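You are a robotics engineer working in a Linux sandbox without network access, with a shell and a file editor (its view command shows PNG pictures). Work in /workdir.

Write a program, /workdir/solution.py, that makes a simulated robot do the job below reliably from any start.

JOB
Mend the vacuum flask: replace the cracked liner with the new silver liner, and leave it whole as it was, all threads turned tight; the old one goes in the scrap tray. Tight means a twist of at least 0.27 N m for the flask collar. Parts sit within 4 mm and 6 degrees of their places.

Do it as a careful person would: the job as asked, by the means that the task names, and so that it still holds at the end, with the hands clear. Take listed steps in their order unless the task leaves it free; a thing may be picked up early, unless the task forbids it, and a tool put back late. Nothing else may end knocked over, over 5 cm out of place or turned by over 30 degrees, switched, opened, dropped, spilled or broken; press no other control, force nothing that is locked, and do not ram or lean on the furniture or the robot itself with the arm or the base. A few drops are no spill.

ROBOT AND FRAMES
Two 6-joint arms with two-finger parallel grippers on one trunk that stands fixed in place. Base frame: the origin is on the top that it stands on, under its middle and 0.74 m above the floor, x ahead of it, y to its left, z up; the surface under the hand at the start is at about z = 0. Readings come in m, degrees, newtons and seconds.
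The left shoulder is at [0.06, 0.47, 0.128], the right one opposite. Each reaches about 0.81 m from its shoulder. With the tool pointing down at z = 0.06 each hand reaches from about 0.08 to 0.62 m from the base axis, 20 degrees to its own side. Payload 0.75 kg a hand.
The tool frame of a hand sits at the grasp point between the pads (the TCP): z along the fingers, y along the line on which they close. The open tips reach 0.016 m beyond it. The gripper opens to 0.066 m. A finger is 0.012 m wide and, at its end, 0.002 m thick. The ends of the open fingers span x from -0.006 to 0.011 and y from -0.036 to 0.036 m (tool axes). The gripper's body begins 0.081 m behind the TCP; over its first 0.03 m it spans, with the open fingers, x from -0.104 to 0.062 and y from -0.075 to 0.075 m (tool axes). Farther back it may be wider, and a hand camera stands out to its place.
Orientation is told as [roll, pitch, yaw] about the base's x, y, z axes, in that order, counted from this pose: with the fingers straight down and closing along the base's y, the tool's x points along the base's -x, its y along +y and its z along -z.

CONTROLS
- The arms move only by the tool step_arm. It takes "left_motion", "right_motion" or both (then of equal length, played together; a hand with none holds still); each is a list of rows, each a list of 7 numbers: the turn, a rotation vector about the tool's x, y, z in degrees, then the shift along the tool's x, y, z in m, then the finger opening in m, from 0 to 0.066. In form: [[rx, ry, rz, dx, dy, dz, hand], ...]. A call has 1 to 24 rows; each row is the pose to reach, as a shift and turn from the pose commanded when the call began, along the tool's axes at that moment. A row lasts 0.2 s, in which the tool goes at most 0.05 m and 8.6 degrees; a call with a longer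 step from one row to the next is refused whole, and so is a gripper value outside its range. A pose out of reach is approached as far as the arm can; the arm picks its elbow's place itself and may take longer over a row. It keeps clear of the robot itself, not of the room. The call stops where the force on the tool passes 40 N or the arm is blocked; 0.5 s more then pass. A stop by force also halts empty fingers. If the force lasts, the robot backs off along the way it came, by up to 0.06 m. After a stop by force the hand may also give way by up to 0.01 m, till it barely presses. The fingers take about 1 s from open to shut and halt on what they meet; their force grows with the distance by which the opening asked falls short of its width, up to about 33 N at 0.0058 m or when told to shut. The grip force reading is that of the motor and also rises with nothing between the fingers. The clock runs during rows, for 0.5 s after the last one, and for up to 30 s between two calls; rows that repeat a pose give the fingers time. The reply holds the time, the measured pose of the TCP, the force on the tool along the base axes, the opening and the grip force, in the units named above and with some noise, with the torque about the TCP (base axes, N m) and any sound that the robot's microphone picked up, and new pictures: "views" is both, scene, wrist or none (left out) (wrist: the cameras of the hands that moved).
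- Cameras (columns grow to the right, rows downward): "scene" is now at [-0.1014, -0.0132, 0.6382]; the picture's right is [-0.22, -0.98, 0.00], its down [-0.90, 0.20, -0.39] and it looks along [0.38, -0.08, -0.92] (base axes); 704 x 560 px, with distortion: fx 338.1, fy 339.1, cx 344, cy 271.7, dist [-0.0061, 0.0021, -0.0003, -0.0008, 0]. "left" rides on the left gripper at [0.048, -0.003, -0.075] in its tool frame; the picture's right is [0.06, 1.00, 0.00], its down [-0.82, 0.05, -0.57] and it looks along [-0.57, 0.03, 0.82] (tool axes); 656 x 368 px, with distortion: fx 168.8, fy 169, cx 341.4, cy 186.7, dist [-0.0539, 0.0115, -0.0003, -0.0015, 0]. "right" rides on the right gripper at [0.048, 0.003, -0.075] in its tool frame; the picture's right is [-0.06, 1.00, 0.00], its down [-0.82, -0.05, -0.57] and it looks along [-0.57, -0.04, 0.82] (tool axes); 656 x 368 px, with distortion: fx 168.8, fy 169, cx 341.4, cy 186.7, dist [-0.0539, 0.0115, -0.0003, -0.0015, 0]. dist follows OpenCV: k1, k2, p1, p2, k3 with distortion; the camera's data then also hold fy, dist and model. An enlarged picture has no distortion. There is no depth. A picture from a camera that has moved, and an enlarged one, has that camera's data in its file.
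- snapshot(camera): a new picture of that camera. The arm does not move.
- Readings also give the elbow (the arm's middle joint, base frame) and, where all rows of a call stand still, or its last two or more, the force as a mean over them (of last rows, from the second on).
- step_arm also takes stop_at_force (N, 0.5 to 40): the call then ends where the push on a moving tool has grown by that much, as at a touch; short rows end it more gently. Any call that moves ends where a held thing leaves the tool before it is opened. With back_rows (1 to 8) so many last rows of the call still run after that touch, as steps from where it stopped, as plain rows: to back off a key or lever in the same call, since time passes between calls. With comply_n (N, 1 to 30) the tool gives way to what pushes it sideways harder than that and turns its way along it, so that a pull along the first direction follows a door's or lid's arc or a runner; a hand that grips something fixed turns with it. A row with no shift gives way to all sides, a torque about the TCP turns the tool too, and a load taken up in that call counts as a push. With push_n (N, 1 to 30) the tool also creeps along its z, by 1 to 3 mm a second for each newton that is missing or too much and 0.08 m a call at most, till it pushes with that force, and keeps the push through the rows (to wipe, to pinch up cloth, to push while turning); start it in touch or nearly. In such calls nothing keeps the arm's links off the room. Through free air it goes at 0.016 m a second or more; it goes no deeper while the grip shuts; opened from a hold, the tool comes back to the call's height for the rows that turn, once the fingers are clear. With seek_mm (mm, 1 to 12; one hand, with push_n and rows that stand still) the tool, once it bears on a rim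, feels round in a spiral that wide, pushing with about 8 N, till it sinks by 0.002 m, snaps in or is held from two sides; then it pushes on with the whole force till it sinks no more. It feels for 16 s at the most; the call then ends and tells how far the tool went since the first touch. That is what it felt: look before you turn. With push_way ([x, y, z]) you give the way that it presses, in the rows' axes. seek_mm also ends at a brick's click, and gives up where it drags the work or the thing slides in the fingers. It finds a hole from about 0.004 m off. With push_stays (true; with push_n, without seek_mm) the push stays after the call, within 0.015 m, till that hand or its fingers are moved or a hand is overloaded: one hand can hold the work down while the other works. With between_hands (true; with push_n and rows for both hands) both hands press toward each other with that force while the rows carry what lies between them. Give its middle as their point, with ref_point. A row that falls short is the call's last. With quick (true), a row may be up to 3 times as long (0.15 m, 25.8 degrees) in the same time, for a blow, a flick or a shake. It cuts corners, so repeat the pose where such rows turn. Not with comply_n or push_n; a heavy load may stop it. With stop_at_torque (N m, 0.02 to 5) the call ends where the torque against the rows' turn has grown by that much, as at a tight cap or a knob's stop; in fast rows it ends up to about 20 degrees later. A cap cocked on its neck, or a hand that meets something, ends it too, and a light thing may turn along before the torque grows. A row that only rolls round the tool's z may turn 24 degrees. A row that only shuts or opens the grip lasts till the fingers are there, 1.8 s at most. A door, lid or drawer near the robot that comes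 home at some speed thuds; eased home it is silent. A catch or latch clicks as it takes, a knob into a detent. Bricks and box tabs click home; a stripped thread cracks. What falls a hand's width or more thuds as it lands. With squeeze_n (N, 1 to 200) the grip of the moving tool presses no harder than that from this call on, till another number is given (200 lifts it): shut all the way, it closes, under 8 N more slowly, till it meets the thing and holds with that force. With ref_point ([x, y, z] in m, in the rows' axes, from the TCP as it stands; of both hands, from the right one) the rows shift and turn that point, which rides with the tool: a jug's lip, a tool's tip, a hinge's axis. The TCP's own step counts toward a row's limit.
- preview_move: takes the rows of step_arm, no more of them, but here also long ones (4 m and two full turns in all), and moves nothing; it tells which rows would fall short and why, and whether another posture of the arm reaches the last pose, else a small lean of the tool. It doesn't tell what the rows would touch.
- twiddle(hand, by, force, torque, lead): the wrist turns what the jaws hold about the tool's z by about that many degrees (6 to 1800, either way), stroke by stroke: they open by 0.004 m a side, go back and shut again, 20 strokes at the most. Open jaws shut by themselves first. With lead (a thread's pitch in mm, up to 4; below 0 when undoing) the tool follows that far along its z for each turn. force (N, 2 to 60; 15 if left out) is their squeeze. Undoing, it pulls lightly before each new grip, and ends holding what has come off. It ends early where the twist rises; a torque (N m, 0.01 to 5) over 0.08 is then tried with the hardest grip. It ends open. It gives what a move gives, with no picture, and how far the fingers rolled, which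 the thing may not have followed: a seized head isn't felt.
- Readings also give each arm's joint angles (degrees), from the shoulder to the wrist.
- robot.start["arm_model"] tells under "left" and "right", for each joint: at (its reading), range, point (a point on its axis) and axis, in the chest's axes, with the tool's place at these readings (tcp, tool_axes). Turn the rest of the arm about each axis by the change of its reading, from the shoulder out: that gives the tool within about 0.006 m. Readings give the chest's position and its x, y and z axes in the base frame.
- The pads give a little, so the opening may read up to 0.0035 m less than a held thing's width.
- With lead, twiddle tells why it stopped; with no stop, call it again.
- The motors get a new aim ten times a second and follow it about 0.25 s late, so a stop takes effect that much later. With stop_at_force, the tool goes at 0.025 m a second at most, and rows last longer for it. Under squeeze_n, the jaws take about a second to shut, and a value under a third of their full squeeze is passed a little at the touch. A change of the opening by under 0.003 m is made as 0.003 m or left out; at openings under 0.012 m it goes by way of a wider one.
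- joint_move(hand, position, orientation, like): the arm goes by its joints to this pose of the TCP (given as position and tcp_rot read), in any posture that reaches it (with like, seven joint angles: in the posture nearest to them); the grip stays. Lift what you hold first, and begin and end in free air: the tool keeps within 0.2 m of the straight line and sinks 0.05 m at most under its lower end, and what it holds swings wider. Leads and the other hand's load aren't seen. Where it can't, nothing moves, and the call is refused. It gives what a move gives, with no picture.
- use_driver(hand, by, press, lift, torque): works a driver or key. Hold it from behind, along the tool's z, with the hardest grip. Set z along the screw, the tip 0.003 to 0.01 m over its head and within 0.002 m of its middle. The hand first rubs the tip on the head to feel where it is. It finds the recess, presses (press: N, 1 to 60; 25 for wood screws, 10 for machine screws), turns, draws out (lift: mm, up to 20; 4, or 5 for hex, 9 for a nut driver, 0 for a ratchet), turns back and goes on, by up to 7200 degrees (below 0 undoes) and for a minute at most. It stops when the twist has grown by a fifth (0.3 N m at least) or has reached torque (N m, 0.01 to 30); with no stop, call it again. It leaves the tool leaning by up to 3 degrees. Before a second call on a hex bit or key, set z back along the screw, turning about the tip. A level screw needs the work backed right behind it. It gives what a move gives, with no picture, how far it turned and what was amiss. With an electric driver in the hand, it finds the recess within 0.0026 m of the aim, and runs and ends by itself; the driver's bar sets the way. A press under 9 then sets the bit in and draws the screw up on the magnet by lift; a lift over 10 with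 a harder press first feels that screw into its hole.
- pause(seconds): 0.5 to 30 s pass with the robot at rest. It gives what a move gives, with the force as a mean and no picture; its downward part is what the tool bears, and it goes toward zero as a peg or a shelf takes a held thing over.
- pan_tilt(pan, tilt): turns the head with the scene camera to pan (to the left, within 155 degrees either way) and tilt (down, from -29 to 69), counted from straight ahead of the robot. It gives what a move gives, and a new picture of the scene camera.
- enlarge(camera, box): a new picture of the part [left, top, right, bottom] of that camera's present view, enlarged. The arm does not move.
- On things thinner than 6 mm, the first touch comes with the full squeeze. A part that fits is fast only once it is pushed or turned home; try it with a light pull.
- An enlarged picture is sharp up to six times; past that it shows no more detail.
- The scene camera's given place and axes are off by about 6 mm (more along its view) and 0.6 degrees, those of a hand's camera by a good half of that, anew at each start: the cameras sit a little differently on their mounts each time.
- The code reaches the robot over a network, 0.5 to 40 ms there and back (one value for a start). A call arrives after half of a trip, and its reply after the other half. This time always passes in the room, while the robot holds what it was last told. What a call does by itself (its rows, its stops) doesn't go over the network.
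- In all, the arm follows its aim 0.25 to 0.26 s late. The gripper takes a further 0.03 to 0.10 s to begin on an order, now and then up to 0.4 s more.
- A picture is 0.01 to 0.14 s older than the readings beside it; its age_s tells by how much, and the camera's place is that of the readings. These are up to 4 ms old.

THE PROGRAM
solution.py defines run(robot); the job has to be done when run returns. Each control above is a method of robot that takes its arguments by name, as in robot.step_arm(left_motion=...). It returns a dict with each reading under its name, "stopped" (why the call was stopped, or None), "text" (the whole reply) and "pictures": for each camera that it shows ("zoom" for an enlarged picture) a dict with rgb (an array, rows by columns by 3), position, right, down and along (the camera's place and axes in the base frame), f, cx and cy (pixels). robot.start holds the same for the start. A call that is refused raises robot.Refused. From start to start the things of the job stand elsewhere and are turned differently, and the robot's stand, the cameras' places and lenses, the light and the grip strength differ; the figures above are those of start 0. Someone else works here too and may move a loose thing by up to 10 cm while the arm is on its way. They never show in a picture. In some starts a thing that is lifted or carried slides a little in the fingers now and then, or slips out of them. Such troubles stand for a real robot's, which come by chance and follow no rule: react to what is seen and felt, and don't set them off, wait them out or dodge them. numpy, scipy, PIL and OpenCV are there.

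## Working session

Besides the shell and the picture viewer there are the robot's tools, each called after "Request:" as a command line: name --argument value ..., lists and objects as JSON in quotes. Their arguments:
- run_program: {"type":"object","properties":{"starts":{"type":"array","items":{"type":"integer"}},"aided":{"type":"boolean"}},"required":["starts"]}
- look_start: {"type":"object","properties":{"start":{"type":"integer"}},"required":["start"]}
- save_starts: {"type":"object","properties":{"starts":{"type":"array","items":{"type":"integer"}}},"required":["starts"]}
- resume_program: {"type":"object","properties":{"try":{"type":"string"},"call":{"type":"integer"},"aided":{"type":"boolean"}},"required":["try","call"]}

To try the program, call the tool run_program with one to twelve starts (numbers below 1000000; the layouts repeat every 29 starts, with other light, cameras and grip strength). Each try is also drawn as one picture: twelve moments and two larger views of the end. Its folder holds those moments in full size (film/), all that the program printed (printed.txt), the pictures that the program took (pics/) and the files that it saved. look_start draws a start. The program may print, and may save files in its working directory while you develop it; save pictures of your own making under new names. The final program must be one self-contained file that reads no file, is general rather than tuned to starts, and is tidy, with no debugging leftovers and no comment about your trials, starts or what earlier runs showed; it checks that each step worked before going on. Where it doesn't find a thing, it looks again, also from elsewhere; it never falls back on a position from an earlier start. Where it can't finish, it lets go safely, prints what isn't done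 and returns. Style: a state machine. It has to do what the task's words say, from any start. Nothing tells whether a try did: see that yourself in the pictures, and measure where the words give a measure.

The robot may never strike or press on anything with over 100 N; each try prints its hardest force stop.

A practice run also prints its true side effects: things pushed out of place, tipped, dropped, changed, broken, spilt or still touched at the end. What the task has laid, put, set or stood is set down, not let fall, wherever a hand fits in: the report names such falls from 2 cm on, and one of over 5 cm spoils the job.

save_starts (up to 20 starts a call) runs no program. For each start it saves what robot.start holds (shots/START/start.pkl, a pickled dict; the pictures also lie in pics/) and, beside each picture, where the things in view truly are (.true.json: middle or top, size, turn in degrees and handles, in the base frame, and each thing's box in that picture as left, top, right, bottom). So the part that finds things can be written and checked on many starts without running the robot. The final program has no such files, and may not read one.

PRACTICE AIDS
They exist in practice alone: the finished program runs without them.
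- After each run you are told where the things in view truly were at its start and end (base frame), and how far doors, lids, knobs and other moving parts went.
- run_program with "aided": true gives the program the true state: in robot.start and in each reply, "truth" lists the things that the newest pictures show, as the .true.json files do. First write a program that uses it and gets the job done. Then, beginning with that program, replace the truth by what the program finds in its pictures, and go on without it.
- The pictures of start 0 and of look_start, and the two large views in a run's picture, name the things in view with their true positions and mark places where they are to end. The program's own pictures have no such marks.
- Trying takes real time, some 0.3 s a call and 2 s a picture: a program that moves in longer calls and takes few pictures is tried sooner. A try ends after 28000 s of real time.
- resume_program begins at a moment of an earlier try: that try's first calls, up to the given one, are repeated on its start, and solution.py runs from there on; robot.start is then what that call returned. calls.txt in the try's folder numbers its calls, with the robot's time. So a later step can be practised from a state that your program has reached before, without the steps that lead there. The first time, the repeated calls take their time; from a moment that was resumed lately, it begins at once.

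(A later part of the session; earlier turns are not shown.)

```bash
cd /workdir; sed -n 322,372p src/80_job.py; cat src/00_head.py src/30_parts.py src/40_linkage.py src/45_room.py
```

```text
    # ---- finding things on the bench

    def look_round(self, pan, tilt):
        view = self.rig.look(pan, tilt)
        view.hide(solid_corners(MAST))
        return Survey(view, partial(self.rig.zoom, "scene", view), self.room, self.hands)

    def outlooks(self):
        """Surveys from ever new places: those of the head, then those of the hands."""
        self.scene = self.look_round(0, 69)
        yield self.scene
        self.let_handle_go()
        for pan in (35, -35):
            yield self.look_round(pan, 62)
        for hand in self.hands if self.room.bench else ():
            for position, axes in plan_overviews(hand):
                hand.approach(position, axes, within=0.015)
                yield Survey(hand.look(None), hand.look, self.room, self.hands)
            hand.rest()

    def search(self, wanted):
        """See whether the tall things still stand where they did, and look on till those wanted are found."""
        room, wanted = self.room, set(wanted)
        watched = {NEW_LINER, OLD_LINER, *self.suspect}.intersection(room.loose) | (set() if self.steadying else {FLASK})
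        self.suspect = set()
        for scene in self.outlooks():
            if room.bench is None:
                room.bench = scene.find_bench()
                if room.bench is None:
                    continue
                room.walls = scene.find_walls(room.bench)
            room.leaflet = room.leaflet or scene.find_leaflet()
            room.tray = scene.find_tray() or room.tray
            room.holder = scene.find_holder() or room.holder
            for part in (FLASK, *PARTS.values()):
                if part in wanted | watched and (self.find_flask(scene) if part is FLASK else self.find_part(scene, part)):
                    wanted.discard(part)
                    self.doubted.discard(part)
            if room.tray and not wanted:
                break
            watched = set()
        else:
            room.loose = {part: pose for part, pose in room.loose.items() if part not in wanted}
            self.doubted &= {FLASK}
            raise Trouble(f"the {wanted.pop().name if wanted else 'tray'} is nowhere to be seen")
        for hand in self.free_hands():
            hand.rest()

    def find_flask(self, scene):
        room = self.room
"""Mend a vacuum flask: swap its cracked liner for the new one and build it up again.

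One arm (the worker, on the side away from the scrap tray) handles the parts from above;
the other (the steadier) holds the casing by its handle.  The arms' readings are only
roughly true, so every grasp and every fit is aimed by matching the outlines of the round
parts in the pictures.  Lengths are in metres and angles in degrees.
"""
from collections import Counter, namedtuple
from contextlib import suppress
from copy import copy
from enum import Enum
from functools import lru_cache, partial

import cv2
import numpy as np
from scipy import ndimage
from scipy.optimize import least_squares
from scipy.spatial.transform import Rotation



# --------------------------------------------------------------------------------------
# The flask's parts
# --------------------------------------------------------------------------------------

def in_mm(colour, *corners):
    return colour, [(c[0] / 1000, c[1] / 1000, *c[2:]) for c in corners]


def liner_shape(colour, ledge):
    return Shape(in_mm(colour, (0, 0), (22, 0, 0.2), (29.1, 3.6, 0.2), (32, 14, 0), (32, 117, 0), (30.2, 130, 0),
                       (24.6, 142, ledge), (18, 142), (18, 176, 0.5), (14.3, 176, 0.5), (14.3, 146), (0, 146)))


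CASING_SHAPE = Shape(in_mm("cream", (0, 0), (41, 0, 0.3), (41, 6, 0.2), (0, 6)),
                     in_mm("red", (0, 6), (39.9, 6), (39.9, 123, 0.3), (36.3, 123), (36.3, 135, 0.3),
                           (34.2, 135, 0.3), (34.2, 12), (0, 12)))
COLLAR_SHAPE = Shape(in_mm("cream", (38, 0), (41.7, 0, 0.3), (41.7, 14, 0.3), (30, 47.3, 0.3), (24.3, 47.3),
                           (24.3, 67, 0.3), (19.2, 67, 0.3), (19.2, 44), (26.5, 44), (38, 12)))
CUP_SHAPE = Shape(in_mm("red", (25.5, 0), (28.8, 0, 0.3), (28.8, 46.4, 0.3), (0, 47), (0, 44), (25.5, 44)))
CORK_SHAPE = Shape(in_mm("cork", (0, 0), (12, 0, 0.3), (13.5, 16), (17.5, 16, 0.3), (17.5, 35, 0.3), (0, 36)))
SEAL_SHAPE = Shape(in_mm("orange", (18.55, 0, 0.3), (25.35, 0, 0.3), (25.35, 12, 0.3), (18.55, 12, 0.3)))

OPEN = 0.066

# seat: height of the part's underside in the flask; depth: how far it has to rise to come clear of that;
# touch: height over its underside at which the pads hold it; width: the fingers' gap on it, within give;
# aside: where its axis lies in tool x and y; opening: the gap on the way round it; squeeze in newtons.
Part = namedtuple("Part", "name shape seat depth touch width give aside opening squeeze",
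                  defaults=(None, None, None, 0.004, (0.002, 0.0), OPEN, 200))
CASING = Part("casing", CASING_SHAPE, 0.0)
OLD_LINER = Part("cracked liner", liner_shape("tarnish", 0.3), 0.012, 0.123, 0.158, 0.0355)
NEW_LINER = Part("new liner", liner_shape(None, 1.0), 0.012, 0.123, 0.158, 0.0355)
COLLAR = Part("collar", COLLAR_SHAPE, 0.123, 0.065, 0.060, 0.0485)
CORK = Part("cork", CORK_SHAPE, 0.172, 0.018, 0.033, 0.033)
CUP = Part("cup", CUP_SHAPE, 0.170, 0.038, 0.031, 0.057)

# The soft seal stays round only if it is held by its wall.  On the neck no finger fits inside it: there
# it is taken across, so lightly that it does not pinch the neck, and it flattens as it comes off.
SEAL = Part("seal", SEAL_SHAPE, 0.154, 0.034, 0.015, 0.006, 0.0035, (0.0035, 0.0224), 0.022, 12)
SEAL_ACROSS = SEAL._replace(touch=0.0085, width=0.039, give=0.014, aside=(0.003, 0.0), opening=OPEN, squeeze=3)
SEAL_LAP = 0.007

TOP_PARTS = [SEAL, COLLAR, CORK, CUP]
PARTS = {part.name: part for part in (OLD_LINER, NEW_LINER, *TOP_PARTS)}
THREAD_PITCH, THREAD_LENGTH, COLLAR_TAPER = 0.004, 0.008, 18.0


@lru_cache(maxsize=None)
def stacked(*parts):
    """The shape of these parts as they sit in the flask."""
    return Shape(*[piece for part in parts for piece in part.shape.raised(part.seat).pieces])


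FLASK = CUP._replace(name="flask", shape=stacked(CASING, COLLAR, CUP), seat=0.0, touch=CUP.seat + CUP.touch)


# --------------------------------------------------------------------------------------
# The arms' linkage and what it can run into
# --------------------------------------------------------------------------------------

SHOULDER = np.array([0.06, 0.47, 0.128])
UPPER_ARM, FOREARM, HAND = 0.306, 0.300, 0.200
ELBOW_SET = 11.22
TIP = 0.016

# A posture is (waist, lift, bend, roll, pitch, spin); these limits lie a little inside the real ones.
LOWEST = np.array([-170.0, -88.0, 16.0, -170.0, -100.0, -170.0])
HIGHEST = np.array([170.0, 78.0, 162.0, 170.0, 122.0, 170.0])
EASY = np.array([0.0, 0.0, 90.0, 0.0, 45.0, 0.0])


class Linkage:
    """Forward and inverse kinematics of an arm whose joints truly stand at their readings plus offsets."""

    def __init__(self, side):
        self.mirror = -1.0 if side == "left" else 1.0
        self.shoulder = SHOULDER * [1, -self.mirror, 1]
        self.offsets = np.zeros(6)

    def posture_of(self, readings):
        m = self.mirror
        return np.delete(readings, 2) * [m, 1, 1, m, 1, m] + [0, ELBOW_SET, -ELBOW_SET, 0, 0, 0]

    def chain(self, postures):
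        """Elbow, wrist, grasp point and tool axes of one posture or of many."""
        waist, lift, bend, roll, pitch, spin = np.moveaxis(postures + self.offsets, -1, 0)
        forearm = about(2, waist) @ about(1, lift + bend)
        elbow = self.shoulder + UPPER_ARM * (about(2, waist) @ about(1, lift))[..., 2]
        wrist = elbow + FOREARM * forearm[..., 2]
        axes = forearm @ about(2, roll) @ about(1, pitch) @ about(2, spin)
        return elbow, wrist, wrist + HAND * axes[..., 2], axes

    def solve(self, position, axes, near=EASY, slack=0.0):
        """The postures nearest to near that give these tool poses; NaN where there is none."""
        way = position - HAND * axes[..., 2] - self.shoulder
        cosine = np.clip((np.sum(way ** 2, -1) - UPPER_ARM ** 2 - FOREARM ** 2) / (2 * UPPER_ARM * FOREARM), -1, 1)
        waist, bend = bearing(way), np.degrees(np.arccos(cosine))
        lift = np.degrees(np.arctan2(np.hypot(way[..., 0], way[..., 1]), way[..., 2])
                          - np.arctan2(FOREARM * np.sqrt(1 - cosine ** 2), UPPER_ARM + FOREARM * cosine))
        wrist = about(1, -lift - bend) @ about(2, -waist) @ axes
        found = []
        for sign in (1, -1):
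            pitch = sign * np.degrees(np.arccos(np.clip(wrist[..., 2, 2], -1, 1)))
            roll = np.where(np.abs(pitch) > 0.5, bearing(sign * wrist[..., 2]), near[..., 3] + self.offsets[3])
            spin = bearing((about(1, -pitch) @ about(2, -roll) @ wrist)[..., 0])
            found.append(np.stack([waist, lift, bend, roll, pitch, spin], -1) - self.offsets)
        found = wrap(np.array(found))
        allowed = np.all((found >= LOWEST - slack) & (found <= HIGHEST + slack), -1, keepdims=True)
        apart = np.where(allowed, np.linalg.norm((found - near) * [1, 1, 1, 1, 1, 0.5], axis=-1, keepdims=True), np.inf)
        return np.where(allowed.any(0), np.where(apart[1] < apart[0], found[1], found[0]), np.nan)

    def balls(self, postures, gap=OPEN, load=None):
        """Centres and radii of balls that fill the arm and what it holds (given in tool axes)."""
        postures = np.atleast_2d(postures)
        elbow, wrist, position, axes = self.chain(postures)
        finger = FINGER + [0, gap / 2, 0, 0]
        hand = np.concatenate([GRIPPER, finger, finger * [1, -1, 1, 1]] + ([] if load is None else [load]))
        bar = UPPER_ARM * (about(2, postures[:, 0]) @ about(1, postures[:, 1] - ELBOW_SET))[..., 2]
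        links = [self.shoulder + bar * share for share in (0.5, 0.65, 0.8, 0.96)]
        links += [elbow + (wrist - elbow) * share for share in np.linspace(0, 1, 7)]
        centres = np.concatenate([np.stack(links, 1), position[:, None] + hand[:, :3] @ axes.transpose(0, 2, 1)], 1)
        return centres, np.concatenate([LINK_RADII, hand[:, 3]])


LINK_RADII = np.array([16, 16, 16, 28, 38, 30, 24, 24, 32, 36, 36]) / 1000
# Balls as rows of x, y, z (tool axes) and radius; a finger's y counts from the face of its pad.
GRIPPER = np.array([(0, 0, -165, 38), (0, 0, -125, 38), (-45, 0, -115, 26), (-82, 0, -104, 24), (48, 0, -88, 22),
                    *[(x, y, -100, 21) for x in (-14, 14) for y in (-56, -28, 0, 28, 56)]]) / 1000
FINGER = np.array([(3, 2, 11, 5), (3, 4, -3, 8), (3, 7, -22, 12), (3, 10, -44, 16), (3, 12, -68, 20)]) / 1000


class Solid(namedtuple("Solid", "middle axes half radius")):
    """An obstacle: a box with these half sizes whose upright edges are rounded out by radius."""

    @classmethod
    def box(cls, foot, yaw, length, width, height):
        return cls(foot + UP * height / 2, turn(UP * yaw), np.array([length, width, height]) / 2, 0.0)

    @classmethod
    def post(cls, pose, radius, height):
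        return cls(pose.at(height / 2), swing(UP, pose.axis), np.array([0, 0, height / 2]), radius)

    def distance(self, points):
        d = np.abs((points - self.middle) @ self.axes) - self.half
        flat = (np.hypot(np.maximum(d[..., 0], 0), np.maximum(d[..., 1], 0))
                + np.minimum(np.maximum(d[..., 0], d[..., 1]), 0) - self.radius)
        return np.hypot(np.maximum(flat, 0), np.maximum(d[..., 2], 0)) + np.minimum(np.maximum(flat, d[..., 2]), 0)


# A rectangle on the bench: its middle and the bearing of its length.
Patch = namedtuple("Patch", "middle yaw")

BENCH_SIZE = np.array([0.7, 1.2])
TRAY_SIZE, TRAY_FLOOR, TRAY_RIM = np.array([0.230, 0.140]), 0.004, 0.040
HOLDER_SIZES = ((0.045, 0.040), (0.068, 0.004))
LEAFLET_WIDTH, LEAFLET_HEIGHT, LEAFLET_SLANT = 0.42, 0.265, 0.125
HANDLE_REACH, HANDLE_RADIUS = 0.084, 0.007
HANDLE_BALLS = ((0.055, 0.043), (0.076, 0.046), (0.078, 0.075), (0.076, 0.102), (0.055, 0.104))
MAST = Solid.post(Pose(np.zeros(3), unit([-0.2, 0, 0.56])), 0.028, 0.6)
ROBOT_BODY = [MAST, Solid.post(Pose(np.zeros(3), UP), 0.05, 0.02),
              *[solid for side in (1, -1) for solid in (
                  Solid.post(Pose(SHOULDER * [1, side, 0], UP), 0.105, 0.02),
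                  Solid.post(Pose(SHOULDER * [1, side, 0], UP), 0.06, 0.15),
                  Solid.box(SHOULDER * [1, side, 0] - [0.13, 0, 0], 0, 0.14, 0.11, 0.07))]]


def flask_solids(pose, handle, top):
    return [Solid.post(pose, 0.042, min(top, 0.15)), Solid.post(pose, 0.030, top),
            Solid.box(pose.at(0.028) + heading(handle) * 0.065, handle, 0.054, 0.016, 0.09)]


def balls_of(shape, pose):
    """Balls that roughly fill a round part, down to its underside."""
    radius = min(shape.radius, shape.top / 2)
    heights = np.linspace(radius, shape.top - radius, int(np.ceil(shape.top / radius)))
    if shape.top > 0.06:
        return np.array([[*pose.at(height), shape.radius] for height in heights])
    ring = heading(np.arange(0, 360, 60)) @ swing(UP, pose.axis).T * (shape.radius - radius / 2)
    return np.array([[*(pose.at(height) + way), radius / 2] for height in (radius / 2, shape.top - radius / 2) for way in ring])


class Room:
    """What is known to be where."""

    def __init__(self):
        self.bench = self.tray = self.holder = self.leaflet = self.flask = self.handle = None
        self.walls, self.planned = [], []
        self.inside = [OLD_LINER, SEAL, COLLAR, CORK, CUP]
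        self.loose = {}

    def flask_top(self):
        return stacked(CASING, *self.inside).top

    def next_in_line(self):
        """The parts that could be the next to go into the flask."""
        return TOP_PARTS[len(self.inside) - 1:][:1] if self.inside else [NEW_LINER, OLD_LINER]

    def astray(self):
        """The parts whose place is not known."""
        return [part for part in PARTS.values() if part not in self.inside and part not in self.loose]

    def in_tray(self, part):
        middle = (self.loose[part].at(part.shape.top / 2) - self.tray.middle) @ turn(UP * self.tray.yaw)
        return bool(np.all(np.abs(middle[:2]) < TRAY_SIZE / 2 - 0.01))

    def lodged(self):
        """The loose part, if there is one, that has caught on top of the flask."""
        return next((part for part, pose in self.loose.items()
                     if pose.foot[2] > 0.015 + part.seat / 2 and norm((pose.foot - self.flask.foot)[:2]) < 0.04), None)

    def neighbours(self, part):
        """The other loose parts near a loose one, nearest first."""
        apart = {other: norm(pose.at(other.shape.top / 2) - self.loose[part].at(part.shape.top / 2))
                 for other, pose in self.loose.items() if other is not part}
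        return [other for other in sorted(apart, key=apart.get) if apart[other] < 0.16]

    def blockers(self, part):
        """The shapes, with their poses, that may hide some of a loose part."""
        flask = [(stacked(CASING, *self.inside), self.flask)] if part is self.lodged() else []
        return flask + [(other.shape, self.loose[other]) for other in self.neighbours(part)]

    def solids(self, without=()):
        """Every obstacle but the floor and the arms; without holds loose parts and names of things to leave out."""
        found = ROBOT_BODY + self.walls + self.planned
        found += [Solid.post(pose, part.shape.radius, part.shape.top)
                  for part, pose in self.loose.items() if part not in without]
        if self.flask and "flask" not in without:
            found += flask_solids(self.flask, self.handle, self.flask_top())
        if self.tray and "tray" not in without:
            found.append(Solid.box(*self.tray, *TRAY_SIZE, TRAY_RIM))
        if self.holder and "holder" not in without:
            found += [Solid.post(Pose(self.holder.middle, UP), *size) for size in HOLDER_SIZES]
        if self.leaflet and "leaflet" not in without:
            foot, yaw = self.leaflet
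            back = heading(yaw + 90)
            slope = np.array([LEAFLET_SLANT, LEAFLET_HEIGHT])
            axes = turn(UP * yaw) @ turn([bearing(slope) - 90, 0, 0])
            found += [Solid(foot + axes[:, 2] * norm(slope) / 2 + axes[:, 1] * 0.01, axes,
                            np.array([LEAFLET_WIDTH, 0.02, norm(slope)]) / 2, 0.0),
                      Solid.box(foot + back * (LEAFLET_SLANT + 0.02), yaw, LEAFLET_WIDTH, 0.1, 0.15)]
        return found

    def distance(self, points, without=()):
        return np.min([solid.distance(points) for solid in self.solids(without)], 0)

    def from_bench_edge(self, points):
        inward = BENCH_SIZE / 2 - np.abs((points - self.bench.middle) @ turn(UP * self.bench.yaw))[..., :2]
        return inward.min(-1)
```

```bash
cd /workdir; cat src/60_arm.py
```

```text
# --------------------------------------------------------------------------------------
# Driving the robot
# --------------------------------------------------------------------------------------

class Trouble(Exception):
    """A step did not go as it should."""


class Rig:
    """The robot with its newest readings."""

    def __init__(self, robot):
        self.robot = robot
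        self.readings = robot.start

    def call(self, control, **arguments):
        try:
            reply = getattr(self.robot, control)(**arguments)
        except self.robot.Refused as refusal:
            raise Trouble(f"{control} was refused: {refusal}") from refusal
        if "left_position" in reply:
            self.readings = reply
        return reply

    def look(self, pan, tilt):
        return View(self.call("pan_tilt", pan=float(pan), tilt=float(tilt))["pictures"]["scene"])

    def zoom(self, camera, view, points):
        """An enlarged picture of the part of a camera's view that holds these points; of all of it for None."""
        size = np.array([view.width, view.height], float)
        pixels = np.array([0 * size, size]) if points is None else view.project(points)
        low, high = np.clip(pixels.min(0), 0, size), np.clip(pixels.max(0), 0, size)
        half = size / 2 * np.clip(np.max((high - low) / size), 0.17, 1.0)
        middle = np.clip((low + high) / 2, half, size - half)
        box = [int(round(v)) for v in (*(middle - half), *(middle + half))]
        return View(self.call("enlarge", camera=camera, box=box)["pictures"]["zoom"])


def tightness(gaps):
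    """A cost that rises from 0 at a roomy gap to 1 at none."""
    return (np.maximum(ROOMY - gaps, 0) / ROOMY) ** 2


def ball_gaps(centres, radii, other_centres, other_radii):
    """The least gap between two sets of balls, for each of a row of such sets."""
    squares = (np.sum(centres ** 2, -1)[..., None] + np.sum(other_centres ** 2, -1)[:, None]
               - 2 * centres @ other_centres.transpose(0, 2, 1))
    return np.min(np.sqrt(np.maximum(squares, 0)) - radii[:, None] - other_radii, axis=(1, 2))


def effort_of(changes):
    """The size of changes of posture, in which the wrist's joints count for less."""
    return np.linalg.norm(changes * [1, 1, 1, 0.5, 0.5, 0.3], axis=-1)


def way_length(corners):
    return float(effort_of(np.diff(corners, axis=0)).sum())


def densely(corners, step):
    """Postures along a way, about step degrees apart."""
    legs = [np.linspace(a, b, 2 + int(way_length([a, b]) / step))[1:] for a, b in zip(corners, corners[1:])]
    return np.concatenate([[corners[0]], *legs])


def is_posture(posture):
    return not np.isnan(posture).any()


ROOMY, TOO_CLOSE, BLOCKED = 0.035, 0.006, 1e6


class Arm:
    """One arm: planned and straight moves, its grip and its camera.

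    Postures are joint readings.  drive turns them into the poses that the robot reads and is told,
    link into the true ones.  Each joint hangs back from its aim by sag and sticks within play to
    either side of that; both are learnt on the move.
    """
    SAG = np.array([0.0, -1.25, -0.25, 0.0, 0.0, 0.0])
    PLAY = np.array([0.18, 0.95, 0.4, 0.15, 0.2, 0.15])
    STILL = np.array([0.03, 0.04, 0.04, 0.08, 0.08, 0.2])
    OFFSET_SPREAD = np.array([1.0, 1.0, 1.3, 2.0, 1.5, 3.0])
    ROW_SHIFT, ROW_TURN, MOST_ROWS = 0.040, 8.0, 24

    def __init__(self, rig, side, room):
        self.rig, self.side, self.room, self.other = rig, side, room, None
        self.drive, self.link = Linkage(side), Linkage(side)
        self.aim = self.posture
        self.sag, self.play, self.ways = self.SAG.copy(), self.PLAY.copy(), np.zeros(6)
        self.opening = OPEN
        self.load = None
        self.camera = View(rig.robot.start["pictures"][side]).seen_from(*self.read_pose)
        self.camera_offset, self.cast = np.zeros(3), np.zeros(2)
        self.shunned = []

    # ---- readings

    def reading(self, name):
        return np.array(self.rig.readings[f"{self.side}_{name}"], float)

    @property
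    def read_pose(self):
        rotation = Rotation.from_euler("xyz", self.reading("tcp_rot"), degrees=True)
        return self.reading("position"), rotation.as_matrix() @ FINGERS_DOWN

    @property
    def posture(self):
        coarse = self.drive.posture_of(self.reading("joint angles"))
        fine = self.drive.solve(*self.read_pose, coarse, slack=20)
        return fine if np.abs(fine - coarse).max() < 2 else coarse

    @property
    def position(self):
        return self.link.chain(self.posture)[2]

    @property
    def axes(self):
        return self.link.chain(self.posture)[3]

    @property
    def gap(self):
        return float(self.reading("finger_gap"))

    def in_tool(self, pose):
        return Pose((pose.foot - self.position) @ self.axes, pose.axis @ self.axes)

    def from_tool(self, pose):
        return Pose(self.position + self.axes @ pose.foot, self.axes @ pose.axis)

    def calibrate(self, sightings, place):
        """Find the joints' offsets that make (posture, pose in tool axes) sightings agree on one upright
        thing that stands near place; gives the misfit that is left, in standard deviations."""
        postures = np.array([posture for posture, _ in sightings])
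        seen = np.array([[pose.at(FLASK.touch), pose.axis] for _, pose in sightings])

        def misfits(offsets):
            _, _, position, axes = self.drive.chain(postures + offsets)
            points, ups = np.einsum("nij,nkj->kni", axes, seen)
            points = points + position - place - UP * FLASK.touch
            middle = points.mean(0) * [1, 1, 0]
            return np.concatenate([np.ravel((points - middle) / 0.0005), np.ravel(ups[:, :2] / 0.004),
                                   middle / 0.006, offsets / self.OFFSET_SPREAD])

        self.link.offsets = least_squares(misfits, self.link.offsets).x
        return float(np.sqrt(np.mean(misfits(self.link.offsets) ** 2)))

    # ---- planning

    def clearance(self, postures, without=(), working=False):
        """For each posture, how far the arm stays from everything; working fingers may near the bench."""
        if len(postures) > 1000:
            return np.concatenate([self.clearance(half, without, working) for half in np.array_split(postures, 2)])
        centres, radii = self.link.balls(postures, OPEN, self.load)
        hand = len(LINK_RADII) + len(GRIPPER)
        gaps = centres[..., 2] - radii
        gaps[:, hand:] = ROOMY if working else 2 * gaps[:, hand:]
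        gaps = np.minimum(gaps, self.room.distance(centres, without) - radii).min(-1)
        body = slice(len(LINK_RADII) + 2, None)
        gaps = np.minimum(gaps, ball_gaps(centres[:, body], radii[body], centres[:, :9], radii[:9]) + 0.02)
        if "other arm" in without:
            return gaps
        other = self.other
        return np.minimum(gaps, ball_gaps(centres, radii, *other.link.balls(other.posture, other.gap, other.load)))

    def postures_for(self, positions, axes, shifts):
        """For each tool pose, a row of postures: the one for it and those for these shifts from it."""
        first = self.link.solve(positions, axes)
        return np.stack([first] + [self.link.solve(positions + shift, axes, first) for shift in shifts], -2)

    def strain(self, postures, without=()):
        """For each row of postures, how near it comes to obstacles, joint limits and shunned postures, or inf."""
        able = np.all(np.abs(postures - postures[..., :1, :])[..., :5] < 50, (-1, -2))
        rows = postures[able]
        spare = np.minimum(np.minimum(rows - LOWEST, HIGHEST - rows).min(-1), np.abs(rows[..., 4])).min(-1)
        gaps = self.clearance(rows.reshape(-1, 6), without, working=True).reshape(rows.shape[:2]).min(-1)
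        costs = np.full(able.shape, np.inf)
        costs[able] = np.where(gaps > TOO_CLOSE, 2 * tightness(gaps) + tightness(0.002 * spare), np.inf)
        for posture in self.shunned:
            costs[able] += 0.4 * np.exp(-(effort_of(rows - posture).min(-1) / 16) ** 2)
        return costs

    def shun(self):
        """Prefer other postures to the present one, in which something went wrong."""
        self.shunned.append(self.posture)

    def hindrance(self, way):
        """A way's length plus a cost for its tight places; over BLOCKED if it is not free."""
        gaps = self.clearance(densely(way, 2.0))
        free = gaps.min() > min(TOO_CLOSE, gaps[0] - 0.003, gaps[-1] - 0.003)
        return way_length(way) + 100 * np.sum(tightness(gaps)) + (0 if free else BLOCKED)

    def plain_ways(self, start, goal):
        """The straight way, and those on which the tool rises and the arm is drawn in or stretched out."""

        def shifted(posture, height, reach=(0.0, 1.0)):
            _, wrist, position, axes = self.link.chain(posture)
            radius = norm((wrist - self.link.shoulder)[:2])
            shift = heading(posture[0]) * (np.clip(radius, *reach) - radius) + UP * max(height - position[2], 0)
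            return self.link.solve(position + shift, axes, posture, slack=3)

        ways = [[start, goal]]
        for height in (0.0, 0.1, 0.15, 0.2, 0.24, 0.27, 0.3, 0.34, 0.38, 0.42, 0.46):
            first, last = ([p for p in [shifted(end, height)] if is_posture(p)] for end in (start, goal))
            for reach in ((0.0, 1.0), (0.0, 0.38), (0.0, 0.3), (0.0, 0.22), (0.36, 0.36)):
                middle = [shifted(end, height, reach) for end in (start, goal)]
                if is_posture(middle):
                    ways += [[start, *first, *middle, *last, goal], [start, *middle, goal]]
                    ways += [[start, *first, middle[0], *last, goal], [start, *first, middle[1], *last, goal]]
        return ways

    def route(self, goal):
        """The corners of a short and roomy way to a posture; if no plain way is free, the best is bent till it is."""
        best, lowest = None, np.inf
        for way in sorted(self.plain_ways(self.posture, goal), key=way_length):
            if way_length(way) < lowest and (cost := self.hindrance(way)) < lowest:
                best, lowest = way, cost
        if lowest > BLOCKED:
            best, chance = densely(best, way_length(best) / 6 + 1), np.random.default_rng(0)
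            for _ in range(600):
                bump = np.exp(-((np.arange(len(best) - 2) - chance.uniform(-1, len(best) - 2)) / chance.uniform(0.6, 3)) ** 2)
                way = best.copy()
                way[1:-1] = np.clip(way[1:-1] + np.outer(bump, chance.normal(0, [6, 6, 8, 4, 8, 6])), LOWEST, HIGHEST)
                if (cost := self.hindrance(way)) < lowest:
                    best, lowest = way, cost
        if lowest > BLOCKED:
            raise Trouble(f"the {self.side} arm finds no free way")
        return best

    # ---- moving

    def send(self, aims, **options):
        """Play postures as rows, and keep track of what the arm was last told."""
        _, _, origin, frame = self.drive.chain(self.aim)
        _, _, positions, axes = self.drive.chain(aims)
        rows = [[*rotvec_of(frame.T @ a), *(p - origin) @ frame, self.opening] for p, a in zip(positions, axes)]
        reply = self.rig.call("step_arm", **{f"{self.side}_motion": np.round(rows, 6).tolist()}, **options)
        self.aim = self.posture if reply["stopped"] else aims[-1]
        if reply["stopped"]:
            raise Trouble(f"the {self.side} arm was {reply['stopped']}")
        return reply

    def follow(self, corners, pace=1.0, free=True):
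        """Go along postures, taking up each joint's play; free tells that nothing should be touched."""
        start, aim = self.posture, self.aim.copy()
        aim[3:] = start[3:] + np.clip(aim[3:] - start[3:], -1, 1)
        anchor, aims, ways = start, [self.aim], np.zeros(6)
        for posture in densely(corners, 1.0):
            way = np.sign(posture - anchor) * (np.abs(posture - anchor) > self.STILL)
            aim = np.where(way == 0, aim, posture + (self.sag + way * self.play) * self.burden(posture))
            anchor, ways = np.where(way == 0, anchor, posture), np.where(way == 0, ways, way)
            aims.append(aim)
        self.play_out(np.array(aims), pace)
        if free:
            lag = (self.aim - self.posture) / self.burden(self.posture)
            miss = np.clip(lag - self.sag - ways * self.play, -1, 1) * (ways != 0)
            turned_back = (ways * self.ways < 0) & (np.abs(corners[-1] - start).max() < 15)
            self.sag += miss * np.where(turned_back, 0.35, 0.7)
            self.play = np.clip(self.play + 0.35 * miss * ways * turned_back, 0.4 * self.PLAY, 1.8 * self.PLAY)
        self.ways = np.where(ways == 0, self.ways, ways)

    @staticmethod
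    def burden(posture):
        """The shoulder's sag and play grow as the arm stretches out."""
        lever = UPPER_ARM * np.sin(np.radians(posture[1])) + FOREARM * np.sin(np.radians(posture[1] + posture[2]))
        return np.array([1, max(lever / 0.44, 0.4), 1, 1, 1, 1])

    def easy_aim(self, posture):
        """The aim with which the arm rests in a posture and pushes no way."""
        return posture + self.sag * self.burden(posture)

    def play_out(self, aims, pace):
        """Play a run of aims, starting gently and easing into its end."""
        _, _, positions, axes = self.drive.chain(aims)
        turns = np.degrees(Rotation.from_matrix(axes[1:] @ axes[:-1].transpose(0, 2, 1)).magnitude())
        shifts = np.linalg.norm(np.diff(positions, axis=0), axis=1)
        effort = np.cumsum([0, *np.maximum(shifts / self.ROW_SHIFT, turns / self.ROW_TURN) / pace + 1e-6])
        cruise = max(int(np.ceil(effort[-1] - 1.25)), 0)
        shares = np.cumsum([0.5] + [1.0] * cruise + [0.5, 0.2, 0.05])
        rows = np.stack([np.interp(shares / shares[-1] * effort[-1], effort, joint) for joint in aims.T], -1)
        for batch in np.array_split(rows, int(np.ceil(len(rows) / self.MOST_ROWS))):
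            self.send(batch)

    def line(self, position, axes):
        """Postures along the straight line to a pose."""
        start, frame = self.position, self.axes
        rotation = rotvec_of(axes @ frame.T)
        postures = [self.posture]
        for share in np.linspace(0, 1, 2 + int(max(norm(position - start) / 0.006, norm(rotation) / 2)))[1:]:
            postures.append(self.link.solve(start + (position - start) * share, turn(rotation * share) @ frame,
                                            postures[-1], slack=4))
            if not np.abs(postures[-1] - postures[-2]).max() < 45:
                raise Trouble(f"the {self.side} arm cannot reach there")
        return postures

    def slide(self, position, axes=None, within=0.002, pace=0.5):
        """Move straight through free air, and correct till the tool is within that of the place sideways."""
        axes = self.axes if axes is None else axes
        for _ in range(12):
            if (norm((position - self.position) * [1, 1, 0.5]) <= within
                    and norm(rotvec_of(axes @ self.axes.T)) <= 0.4 + 200 * within):
                return
            self.follow(self.line(position, axes), pace)
        if norm(position - self.position) > within + 0.005:
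            raise Trouble(f"the {self.side} arm is held up")

    def approach(self, position, axes, shift=np.zeros(3), within=0.003):
        """Go by a planned way to a place that lies shift away from a pose."""
        goal = self.link.solve(position + shift, axes, np.nan_to_num(self.link.solve(position, axes, slack=4)), slack=4)
        if not is_posture(goal):
            raise Trouble(f"the {self.side} arm cannot reach there")
        self.follow(self.route(goal), 1.0 if self.load is None else 0.6)
        self.slide(position + shift, axes, within)

    def feel(self, position, axes=None, step=0.004, give=0.004):
        """Move straight in short steps till the tool is there or stays give behind; tells how far it fell short.

        Near its shoulder the arm is stiffer: there the steps are shorter, and a firm push ends them sooner."""
        axes, start = self.axes if axes is None else axes, self.position
        way = unit(position - start)
        softness = np.clip(norm((start - self.link.shoulder)[:2]) / 0.33, 0.6, 1) ** 2
        targets = list(np.linspace(start, position, 1 + int(np.ceil(norm(position - start) / (step * softness))))[1:])
        lead = 0.0
        while targets:
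            self.follow(self.line(targets[0] + way * lead, axes), 0.25, free=False)
            lag, push = np.dot(targets[0] - self.position, way), -self.reading("ft_force") @ way
            if lag <= give * (softness if push > 12 else 1):
                targets.pop(0)
            elif push < 7 and not lead:
                # With so little push it is only the joints' play that holds the tool back.
                lead = min(lag - 0.001, 0.006)
            else:
                break
        return float(np.dot(position - self.position, way))

    def twist_aims(self, angle, advance):
        """The first and last aim of a roll about the tool's axis in which the arm yields to a thread."""
        goal = self.line(self.position + self.axes[:, 2] * advance, self.axes)[-1]
        goal[5] = np.clip(goal[5] + angle, LOWEST[5], HIGHEST[5])
        return self.easy_aim(self.posture), self.easy_aim(goal)

    def twist(self, angle, advance=0.0):
        self.play_out(densely([self.aim, *self.twist_aims(angle, advance)], 1.0), 1.0)

    def twist_against(self, limit, angle, step, advance=0.0):
        """Roll clockwise step by step till the torque reaches a limit; gives the highest torque."""
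        gap, peak = self.gap, 0.0
        for aim in np.linspace(*self.twist_aims(angle, advance), 1 + int(np.ceil(angle / step)))[1:]:
            self.send(np.linspace(self.aim, aim, 3)[1:])
            peak = max(peak, -self.reading("moment") @ self.axes[:, 2])
            if peak >= limit or self.gap < gap - 0.002:
                break
        return peak

    def lean_on(self, distance):
        """Put the aim that much farther along the tool's axis, wherever the tool is held up."""
        _, _, position, axes = self.drive.chain(self.aim)
        goal = self.drive.solve(position + self.axes[:, 2] * distance, axes, self.aim, slack=4)
        if not is_posture(goal):
            raise Trouble(f"the {self.side} arm cannot reach there")
        return self.send(np.linspace(self.aim, goal, 3)[1:])

    def relax(self):
        """Take the aim back to where the arm is, so that it presses on nothing."""
        self.play_out(np.array([self.aim, self.easy_aim(self.posture)]), 0.25)

    def take_over(self):
        """Give the arm an aim that is known exactly."""
        self.aim = self.posture
        self.rig.call("joint_move", hand=self.side, position=self.reading("position").tolist(),
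                      orientation=self.reading("tcp_rot").tolist(), like=self.reading("joint angles").tolist())

    def grip(self, opening, squeeze=200):
        self.opening = float(opening)
        self.send(self.aim[None], squeeze_n=squeeze)
        return self.gap

    # ---- seeing

    def look(self, points):
        """An enlarged view of these points from where the hand's camera truly is."""
        view = self.rig.zoom(self.side, self.camera.carried_to(self.position, self.axes), points)
        view = view.seen_from(*self.read_pose).carried_to(self.position + self.axes @ self.camera_offset, self.axes)
        hide_fingers(view, self.position, self.axes, self.gap)
        view.cast = self.cast
        return view

    def learn_cast(self):
        self.cast = colour_cast(self.look(None), bench_lattice(self.room, 0.02, 0.0))

    def find_own_camera(self):
        """Learn from the fingertips where the camera really sits; tells whether they showed clearly."""
        view = self.rig.zoom(self.side, self.camera, lattice((-0.02, 0.02), (-0.045, 0.045), [TIP]))
        offset, clearness = find_camera_offset(view.seen_from(*self.read_pose), self.gap)
        if clearness > 0.1:
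            self.camera_offset = offset
        return clearness > 0.1
```

```bash
cd /workdir; cat src/65_hand.py src/70_plan.py
```

```text
# --------------------------------------------------------------------------------------
# Handling the parts
# --------------------------------------------------------------------------------------

PAD = 0.008
YAWS = np.arange(0.0, 360.0, 15.0)
LEANS = np.arange(0.0, 91.0, 15.0)[:, None]


def hand_on(part, pose, yaw, lean):
    """Tool position and axes with the pads on a part; yaw and lean count as if it stood upright."""
    axes = swing(UP, pose.axis) @ tool_axes(yaw, lean)
    return pose.at(part.touch) - axes @ [*part.aside, PAD], axes


def stand_off(part, axis, axes, margin):
    """The shift back along the tool that takes the fingertips from a part to margin clear of it."""
    cosine = np.clip(-axes[..., 2] @ axis, 0, 1)
    beyond = (part.shape.top - part.touch) * cosine + part.shape.radius * np.sqrt(1 - cosine ** 2)
    return -axes[..., 2] * (beyond + TIP - PAD + margin)[..., None]


def hand_on_handle(foot, handle, skew, lean):
    """Tool position and axes with the pads on the handle, coming skew degrees aside from straight at the flask."""
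    bar = foot + heading(handle) * HANDLE_REACH + UP * 0.085
    return bar - heading(handle + skew) * 0.006, tool_axes(handle + skew + 180, lean)


def realigned(pose, height, axis):
    """A pose turned to another axis about its point at this height."""
    return Pose(pose.at(height) - axis * height, axis)


class Hand(Arm):
    """An arm that takes round parts and puts them in place; hold is the held part's pose in tool axes."""

    def __init__(self, rig, side, room):
        super().__init__(rig, side, room)
        self.part = self.hold = None

    def costs(self, positions, axes, shifts, without):
        postures = self.postures_for(positions, axes, shifts)
        detour = np.nan_to_num(np.abs(postures[..., 0, 3:] - self.posture[3:]).sum(-1))
        return self.strain(postures, without) + 0.0003 * detour

    def grasp_costs(self, part, pose, yaws, leans, rise, without):
        """How hard it is to hold a part in each of these ways and raise it, or to put it there."""
        positions, axes = hand_on(part, pose, yaws, leans)
        positions = np.where(np.abs(axes[..., 2, 1:2]) < 0.15, positions, np.nan)
        return self.costs(positions, axes, [stand_off(part, pose.axis, axes, 0.025), UP * rise], without) + leans / 150

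    def taking_costs(self, part, pose, yaws, leans, rise, without):
        """Likewise for taking it: the arm is least sure along its reach, so a snug grasp should close across that."""
        positions, axes = hand_on(part, pose, yaws, leans)
        along_reach = np.sum((positions - self.link.shoulder) * axes[..., 1], -1)
        return self.grasp_costs(part, pose, yaws, leans, rise, without) + (0.015 * along_reach / (part.opening - part.width)) ** 2

    def best_grasp(self, part, pose, leans, rise, without):
        """The easiest yaw and lean at which to take a part."""
        yaws = bearing(pose.axis) + YAWS
        costs = self.taking_costs(part, pose, yaws, leans, rise, without)
        if not np.isfinite(costs.min()):
            raise Trouble(f"the {self.side} arm cannot get at the {part.name}")
        lean, yaw = least(costs)
        return yaws[yaw], leans[lean, 0]

    def rest(self):
        position = np.array([0.28, -0.42 * self.link.mirror, 0.34])
        if norm(position - self.position) > 0.03 or angle_between(self.axes[:, 2], -UP) > 10:
            self.approach(position, tool_axes(0.0), within=0.015)

    def withdraw(self, distance):
        self.slide(self.position - self.axes[:, 2] * distance, within=0.004, pace=0.3)

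    # ---- taking

    def reach_for(self, part, pose, yaw, lean, locate):
        """Bring the open fingers round a part, aiming by what locate(hand, reach) sees; gives its pose."""
        position, axes = hand_on(part, pose, yaw, lean)
        self.approach(position, axes, stand_off(part, pose.axis, axes, 0.03))
        for reach in (0.025, 0.008, 0.008, 0.008):
            before, pose = pose, locate(self, reach)
            position, axes = hand_on(part, pose, yaw, lean)
            self.slide(position + stand_off(part, pose.axis, axes, 0.008), axes, within=0.001)
            if reach < 0.01 and norm(pose.at(part.touch) - before.at(part.touch)) < 0.003:
                break
        else:
            raise Trouble(f"the {part.name} does not keep still")
        if part.opening != self.opening:
            self.grip(part.opening)
        if self.feel(position, axes, step=0.007) > 0.005:
            raise Trouble(f"the fingers met something on their way round the {part.name}")
        return pose

    def close_on(self, part, pose):
        if abs(self.grip(0.0, part.squeeze) - part.width) > part.give:
            self.grip(part.opening)
            raise Trouble(f"the fingers did not close on the {part.name}")
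        self.note_hold(part, pose)

    def note_hold(self, part, pose):
        self.part, self.hold = part, self.in_tool(pose)
        self.load = balls_of(part.shape, self.hold)

    @property
    def holding(self):
        return self.part is not None and abs(self.gap - self.part.width) <= self.part.give

    def check_hold(self):
        """Look how the part sits in the fingers, unless it is squashed out of shape; gives its pose."""
        part, guess = self.part, self.from_tool(self.hold)
        if not self.holding:
            raise Trouble(f"the {part.name} has left the fingers")
        if part is SEAL_ACROSS:
            return guess
        view = self.look(envelope(part.shape, guess, 0.012))
        fit = fit_shape(view, part.shape, guess, 0.005, 4.0, 0.006)
        unmoved = norm(fit.pose.at(part.touch) - guess.at(part.touch)) < 0.003 and angle_between(fit.pose.axis, guess.axis) < 4
        if fit.support < (GLIMPSED if unmoved else SEEN):
            # It may have swung about the line on which the fingers close.
            swung = [realigned(guess, part.touch, turn(self.axes[:, 1] * angle) @ guess.axis) for angle in range(-24, 25, 12)]
            fit = best_fit(fit_shape(view, part.shape, pose, 0.008, 5.0, 0.008) for pose in swung)
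            if fit.support < SEEN:
                raise Trouble(f"the {part.name} does not show in the fingers")
        self.note_hold(part, fit.pose)
        return fit.pose

    # ---- putting

    def poses_to_put(self, target, turns):
        """Tool poses that bring the held part to target, turned about its axis by these angles."""
        axes = swing(UP, target.axis) @ about(2, turns) @ swing(self.axes @ self.hold.axis, UP) @ self.axes
        return target.foot - axes @ self.hold.foot, axes

    def putting_costs(self, target, depth, turns, without):
        positions, axes = self.poses_to_put(target, np.asarray(turns, float))
        shifts = [target.axis * (depth + 0.02), stand_off(self.part, target.axis, axes, 0.015)]
        return self.costs(positions, axes, shifts, without)

    def bring_over(self, target, depth, turns=YAWS, without=()):
        """Carry the held part to just over the way, depth long, into its place."""
        costs = self.putting_costs(target, depth, turns, without)
        if not np.isfinite(costs.min()):
            raise Trouble(f"the {self.side} arm cannot put the {self.part.name} there")
        self.approach(*self.poses_to_put(target, turns[np.argmin(costs)]), target.axis * (depth + 0.02))
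        self.check_hold()

    def lower(self, target, depth, within=0.0007):
        """Feel the held part down by depth into its place, and tell how far it stays short of that."""
        position, axes = self.poses_to_put(target, 0.0)
        self.slide(position + target.axis * (depth + 0.005), axes, within)
        stages = [(depth - 0.02, 0.004, 0.004), (0.01, 0.008, 0.006)] if depth > 0.04 else []
        for height, step, give in stages + [(-0.002, 0.004, 0.004)]:
            if self.feel(position + target.axis * height, axes, step, give) > give:
                break
        return float(np.dot(self.position - position, target.axis))

    def set_down(self, spot, turns=YAWS, depth=0.0, without=()):
        """Stand the held part on a spot and let it go; gives its pose."""
        self.bring_over(Pose(spot, UP), depth, turns, without)
        if self.lower(Pose(spot, UP), depth, within=0.003) > 0.008:
            raise Trouble(f"the {self.part.name} does not come down on its place")
        return realigned(self.leave(), 0.0, UP)

    def let_go(self):
        self.relax()
        self.grip(self.part.opening if self.part else OPEN)
        self.part = self.hold = self.load = None

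    def leave(self):
        """Let the part go and draw the fingers off it; gives the pose in which it was left."""
        part, pose = self.part, self.from_tool(self.hold)
        self.let_go()
        self.feel(self.position + stand_off(part, pose.axis, self.axes, 0.012), step=0.008, give=0.01)
        if self.opening != OPEN:
            self.grip(OPEN)
        return pose

    def press(self, point, axes, gap, force):
        """Press the fingertips down on a point till it pushes back with this force or snaps home; tells if it snapped."""
        position = point - axes @ [0.003, 0, TIP]
        self.approach(position, axes, -0.02 * axes[:, 2])
        self.grip(gap)
        self.slide(position - 0.006 * axes[:, 2], axes, within=0.001)
        for _ in range(18):
            snapped = "snap" in self.lean_on(0.003)["text"]
            if snapped or norm(self.reading("ft_force")) > force:
                break
        self.relax()
        self.feel(position - 0.02 * axes[:, 2], step=0.02, give=0.02)
        self.grip(OPEN)
        return snapped


# --------------------------------------------------------------------------------------
# Laying out the work
# --------------------------------------------------------------------------------------

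# Where the flask stands while it is worked on, and the bearing of its handle there.
Station = namedtuple("Station", "foot handle")
Carry = namedtuple("Carry", "hand yaw lean spot")
# Skews and leans at which to take the handle, the straight ones first.
HANDLE_GRIPS = lattice([0.0, -22.0, 22.0], [50.0, 60.0, 70.0])


def bench_spots(room, radius, without):
    """Spots on the bench that have room for a thing of this radius, and how tight each is."""
    spots = bench_lattice(room, 0.02, radius + 0.025)
    gaps = room.distance(spots + UP * 0.015, without) - radius
    return spots[gaps > 0.015], tightness(gaps[gaps > 0.015] - 0.015)


def tray_spots(room, along, across):
    return room.tray.middle + lattice(along, across, [TRAY_FLOOR]) @ turn(UP * room.tray.yaw).T


def in_the_way(spots, flask, foot, handle):
    """How much things at these spots hinder the flask on its way to foot, and the arm that holds it there."""
    lane = np.concatenate([np.linspace(flask, foot, 8), np.linspace(foot, foot + heading(handle) * 0.35, 12)])
    return np.minimum(tightness(np.linalg.norm(spots[..., None, :2] - lane[:, :2], axis=-1).min(-1) - 0.115), 4)


def handle_costs(hand, feet, handles, grips, without):
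    """For each of the grips, how hard it is to take the handle of a flask that stands like this."""
    positions, axes = hand_on_handle(feet[..., None, :], np.asarray(handles)[..., None], *grips.T)
    return hand.strain(hand.postures_for(positions, axes, [-0.06 * axes[..., 2]]), without) + np.abs(grips[:, 0]) / 30


def scrap_costs(hand, spot, feet, handles, without):
    """How hard it is to take that handle, and to work there, once the cracked liner stands on a spot."""
    scrap = Solid.post(Pose(spot, UP), OLD_LINER.shape.radius + 0.01, OLD_LINER.shape.top)
    hand.room.planned = [scrap]
    costs = handle_costs(hand, feet, handles, HANDLE_GRIPS[:3], without).min(-1)
    hand.room.planned = []
    return costs + 2 * tightness(scrap.distance(feet + UP * 0.1) - 0.09)


def plan_station(room, worker, steadier):
    """The station at which both arms work most freely."""
    without = ["flask", "other arm", NEW_LINER]
    feet, costs = bench_spots(room, 0.05, without)
    postures = worker.postures_for(feet + UP * 0.175, tool_axes(bearing(feet - worker.link.shoulder)), [UP * 0.16])
    rolled = np.repeat(postures[:, :1], 5, 1)
    rolled[..., 5] = [-144, -72, 0, 72, 144]
    costs += worker.strain(np.concatenate([postures, rolled], 1), without) + np.linalg.norm(feet - room.flask.foot, axis=1)
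    costs += np.where(np.linalg.norm(feet - steadier.link.shoulder, axis=1) < 0.68, 0, np.inf)
    feet, costs = feet[np.argsort(costs)[:80]], np.sort(costs)[:80]
    toward = bearing(steadier.link.shoulder - feet)
    costs += steadier.grasp_costs(OLD_LINER, Pose(feet[:, None, None] + UP * OLD_LINER.seat, UP),
                                  toward[:, None, None] + [165, 180, 195], LEANS[:5], OLD_LINER.depth + 0.025,
                                  without).min((1, 2))
    handles = toward[:, None] + np.arange(-40, 41, 10)
    liner = room.loose[NEW_LINER].foot
    costs = costs[:, None] + [[0.2 * min(in_the_way(liner, room.flask.foot, foot, handle), 1) for handle in row]
                              for foot, row in zip(feet, handles)]
    holding = np.array([scrap_costs(steadier, spot, feet[:, None], handles, without)
                        for spot in tray_spots(room, [-0.05, 0.05], [0.0])])
    # The handle never ends up just as planned, so the bearings to either side count too.
    costs = costs + (holding + ndimage.convolve1d(np.minimum(holding, 4), [0.25, 0, 0.25], mode="nearest")).min(0)
    if not np.isfinite(costs.min()):
        raise Trouble("there is no place where both arms can work on the flask")
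    return Station(feet[least(costs)[0]], handles[least(costs)])


def plan_carry(hands, part, pose, spots, unfit, turn, without):
    """The easiest way, if there is any, to move a part to one of the spots; a turn of None leaves its heading free."""
    yaws, plans = bearing(pose.axis) + YAWS, []
    for hand in hands:
        taking = hand.taking_costs(part, pose, yaws, LEANS, 0.04, without)
        setting = hand.grasp_costs(part, Pose(spots[:, None, None], UP), YAWS[::2] if turn is None else yaws + turn,
                                   LEANS, 0.04, without)
        total = taking + (setting.min(-1, keepdims=True) if turn is None else setting) + unfit[:, None, None]
        spot, lean, yaw = least(total)
        plans.append((total.min(), Carry(hand, yaws[yaw], LEANS[lean, 0], spots[spot])))
    cost, plan = min(plans, key=lambda entry: entry[0])
    return plan if np.isfinite(cost) else None


def plan_views(hand, flask, count):
    """Tool poses, as unlike as can be, from which the hand's camera shows the flask."""
    yaws, leans = lattice(YAWS, [0.0, 20.0, 40.0, 60.0]).T
    axes = tool_axes(yaws, leans)
    positions = flask.foot + UP * (FLASK.shape.top - leans[:, None] / 1000) - axes[..., 2] * 0.09
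    postures = hand.postures_for(positions, axes, [])
    costs = hand.strain(postures)
    if not np.isfinite(costs.min()):
        raise Trouble(f"the {hand.side} arm cannot get a view of the flask")
    wrists = np.nan_to_num(postures[:, 0, 3:]) * [1, 2, 0.6]
    chosen = [np.argmin(costs + leans / 100 + np.linalg.norm(wrists - wrists.mean(0), axis=1) / 500)]
    while len(chosen) < count:
        apart = np.linalg.norm(wrists[:, None] - wrists[chosen], axis=-1).min(1)
        chosen.append(np.argmin(3 * costs - np.minimum(apart, 90) / 100 + 0.001 * np.linalg.norm(wrists - wrists[chosen[-1]], axis=1)))
    return list(zip(positions[chosen], axes[chosen]))


def plan_overviews(hand):
    """Tool poses high over the bench from which the hand's camera takes in the part of it round that arm."""
    bearings = np.arange(-135.0, 136.0, 45.0)
    bearings = bearings[hand.room.from_bench_edge(hand.link.shoulder + heading(bearings) * 0.4) > 0]
    positions, axes = hand.link.shoulder + heading(bearings) * 0.33 + UP * 0.2, tool_axes(bearings, -5.0)
    able = np.isfinite(hand.strain(hand.postures_for(positions, axes, [])))
    return list(zip(positions[able], axes[able]))
```

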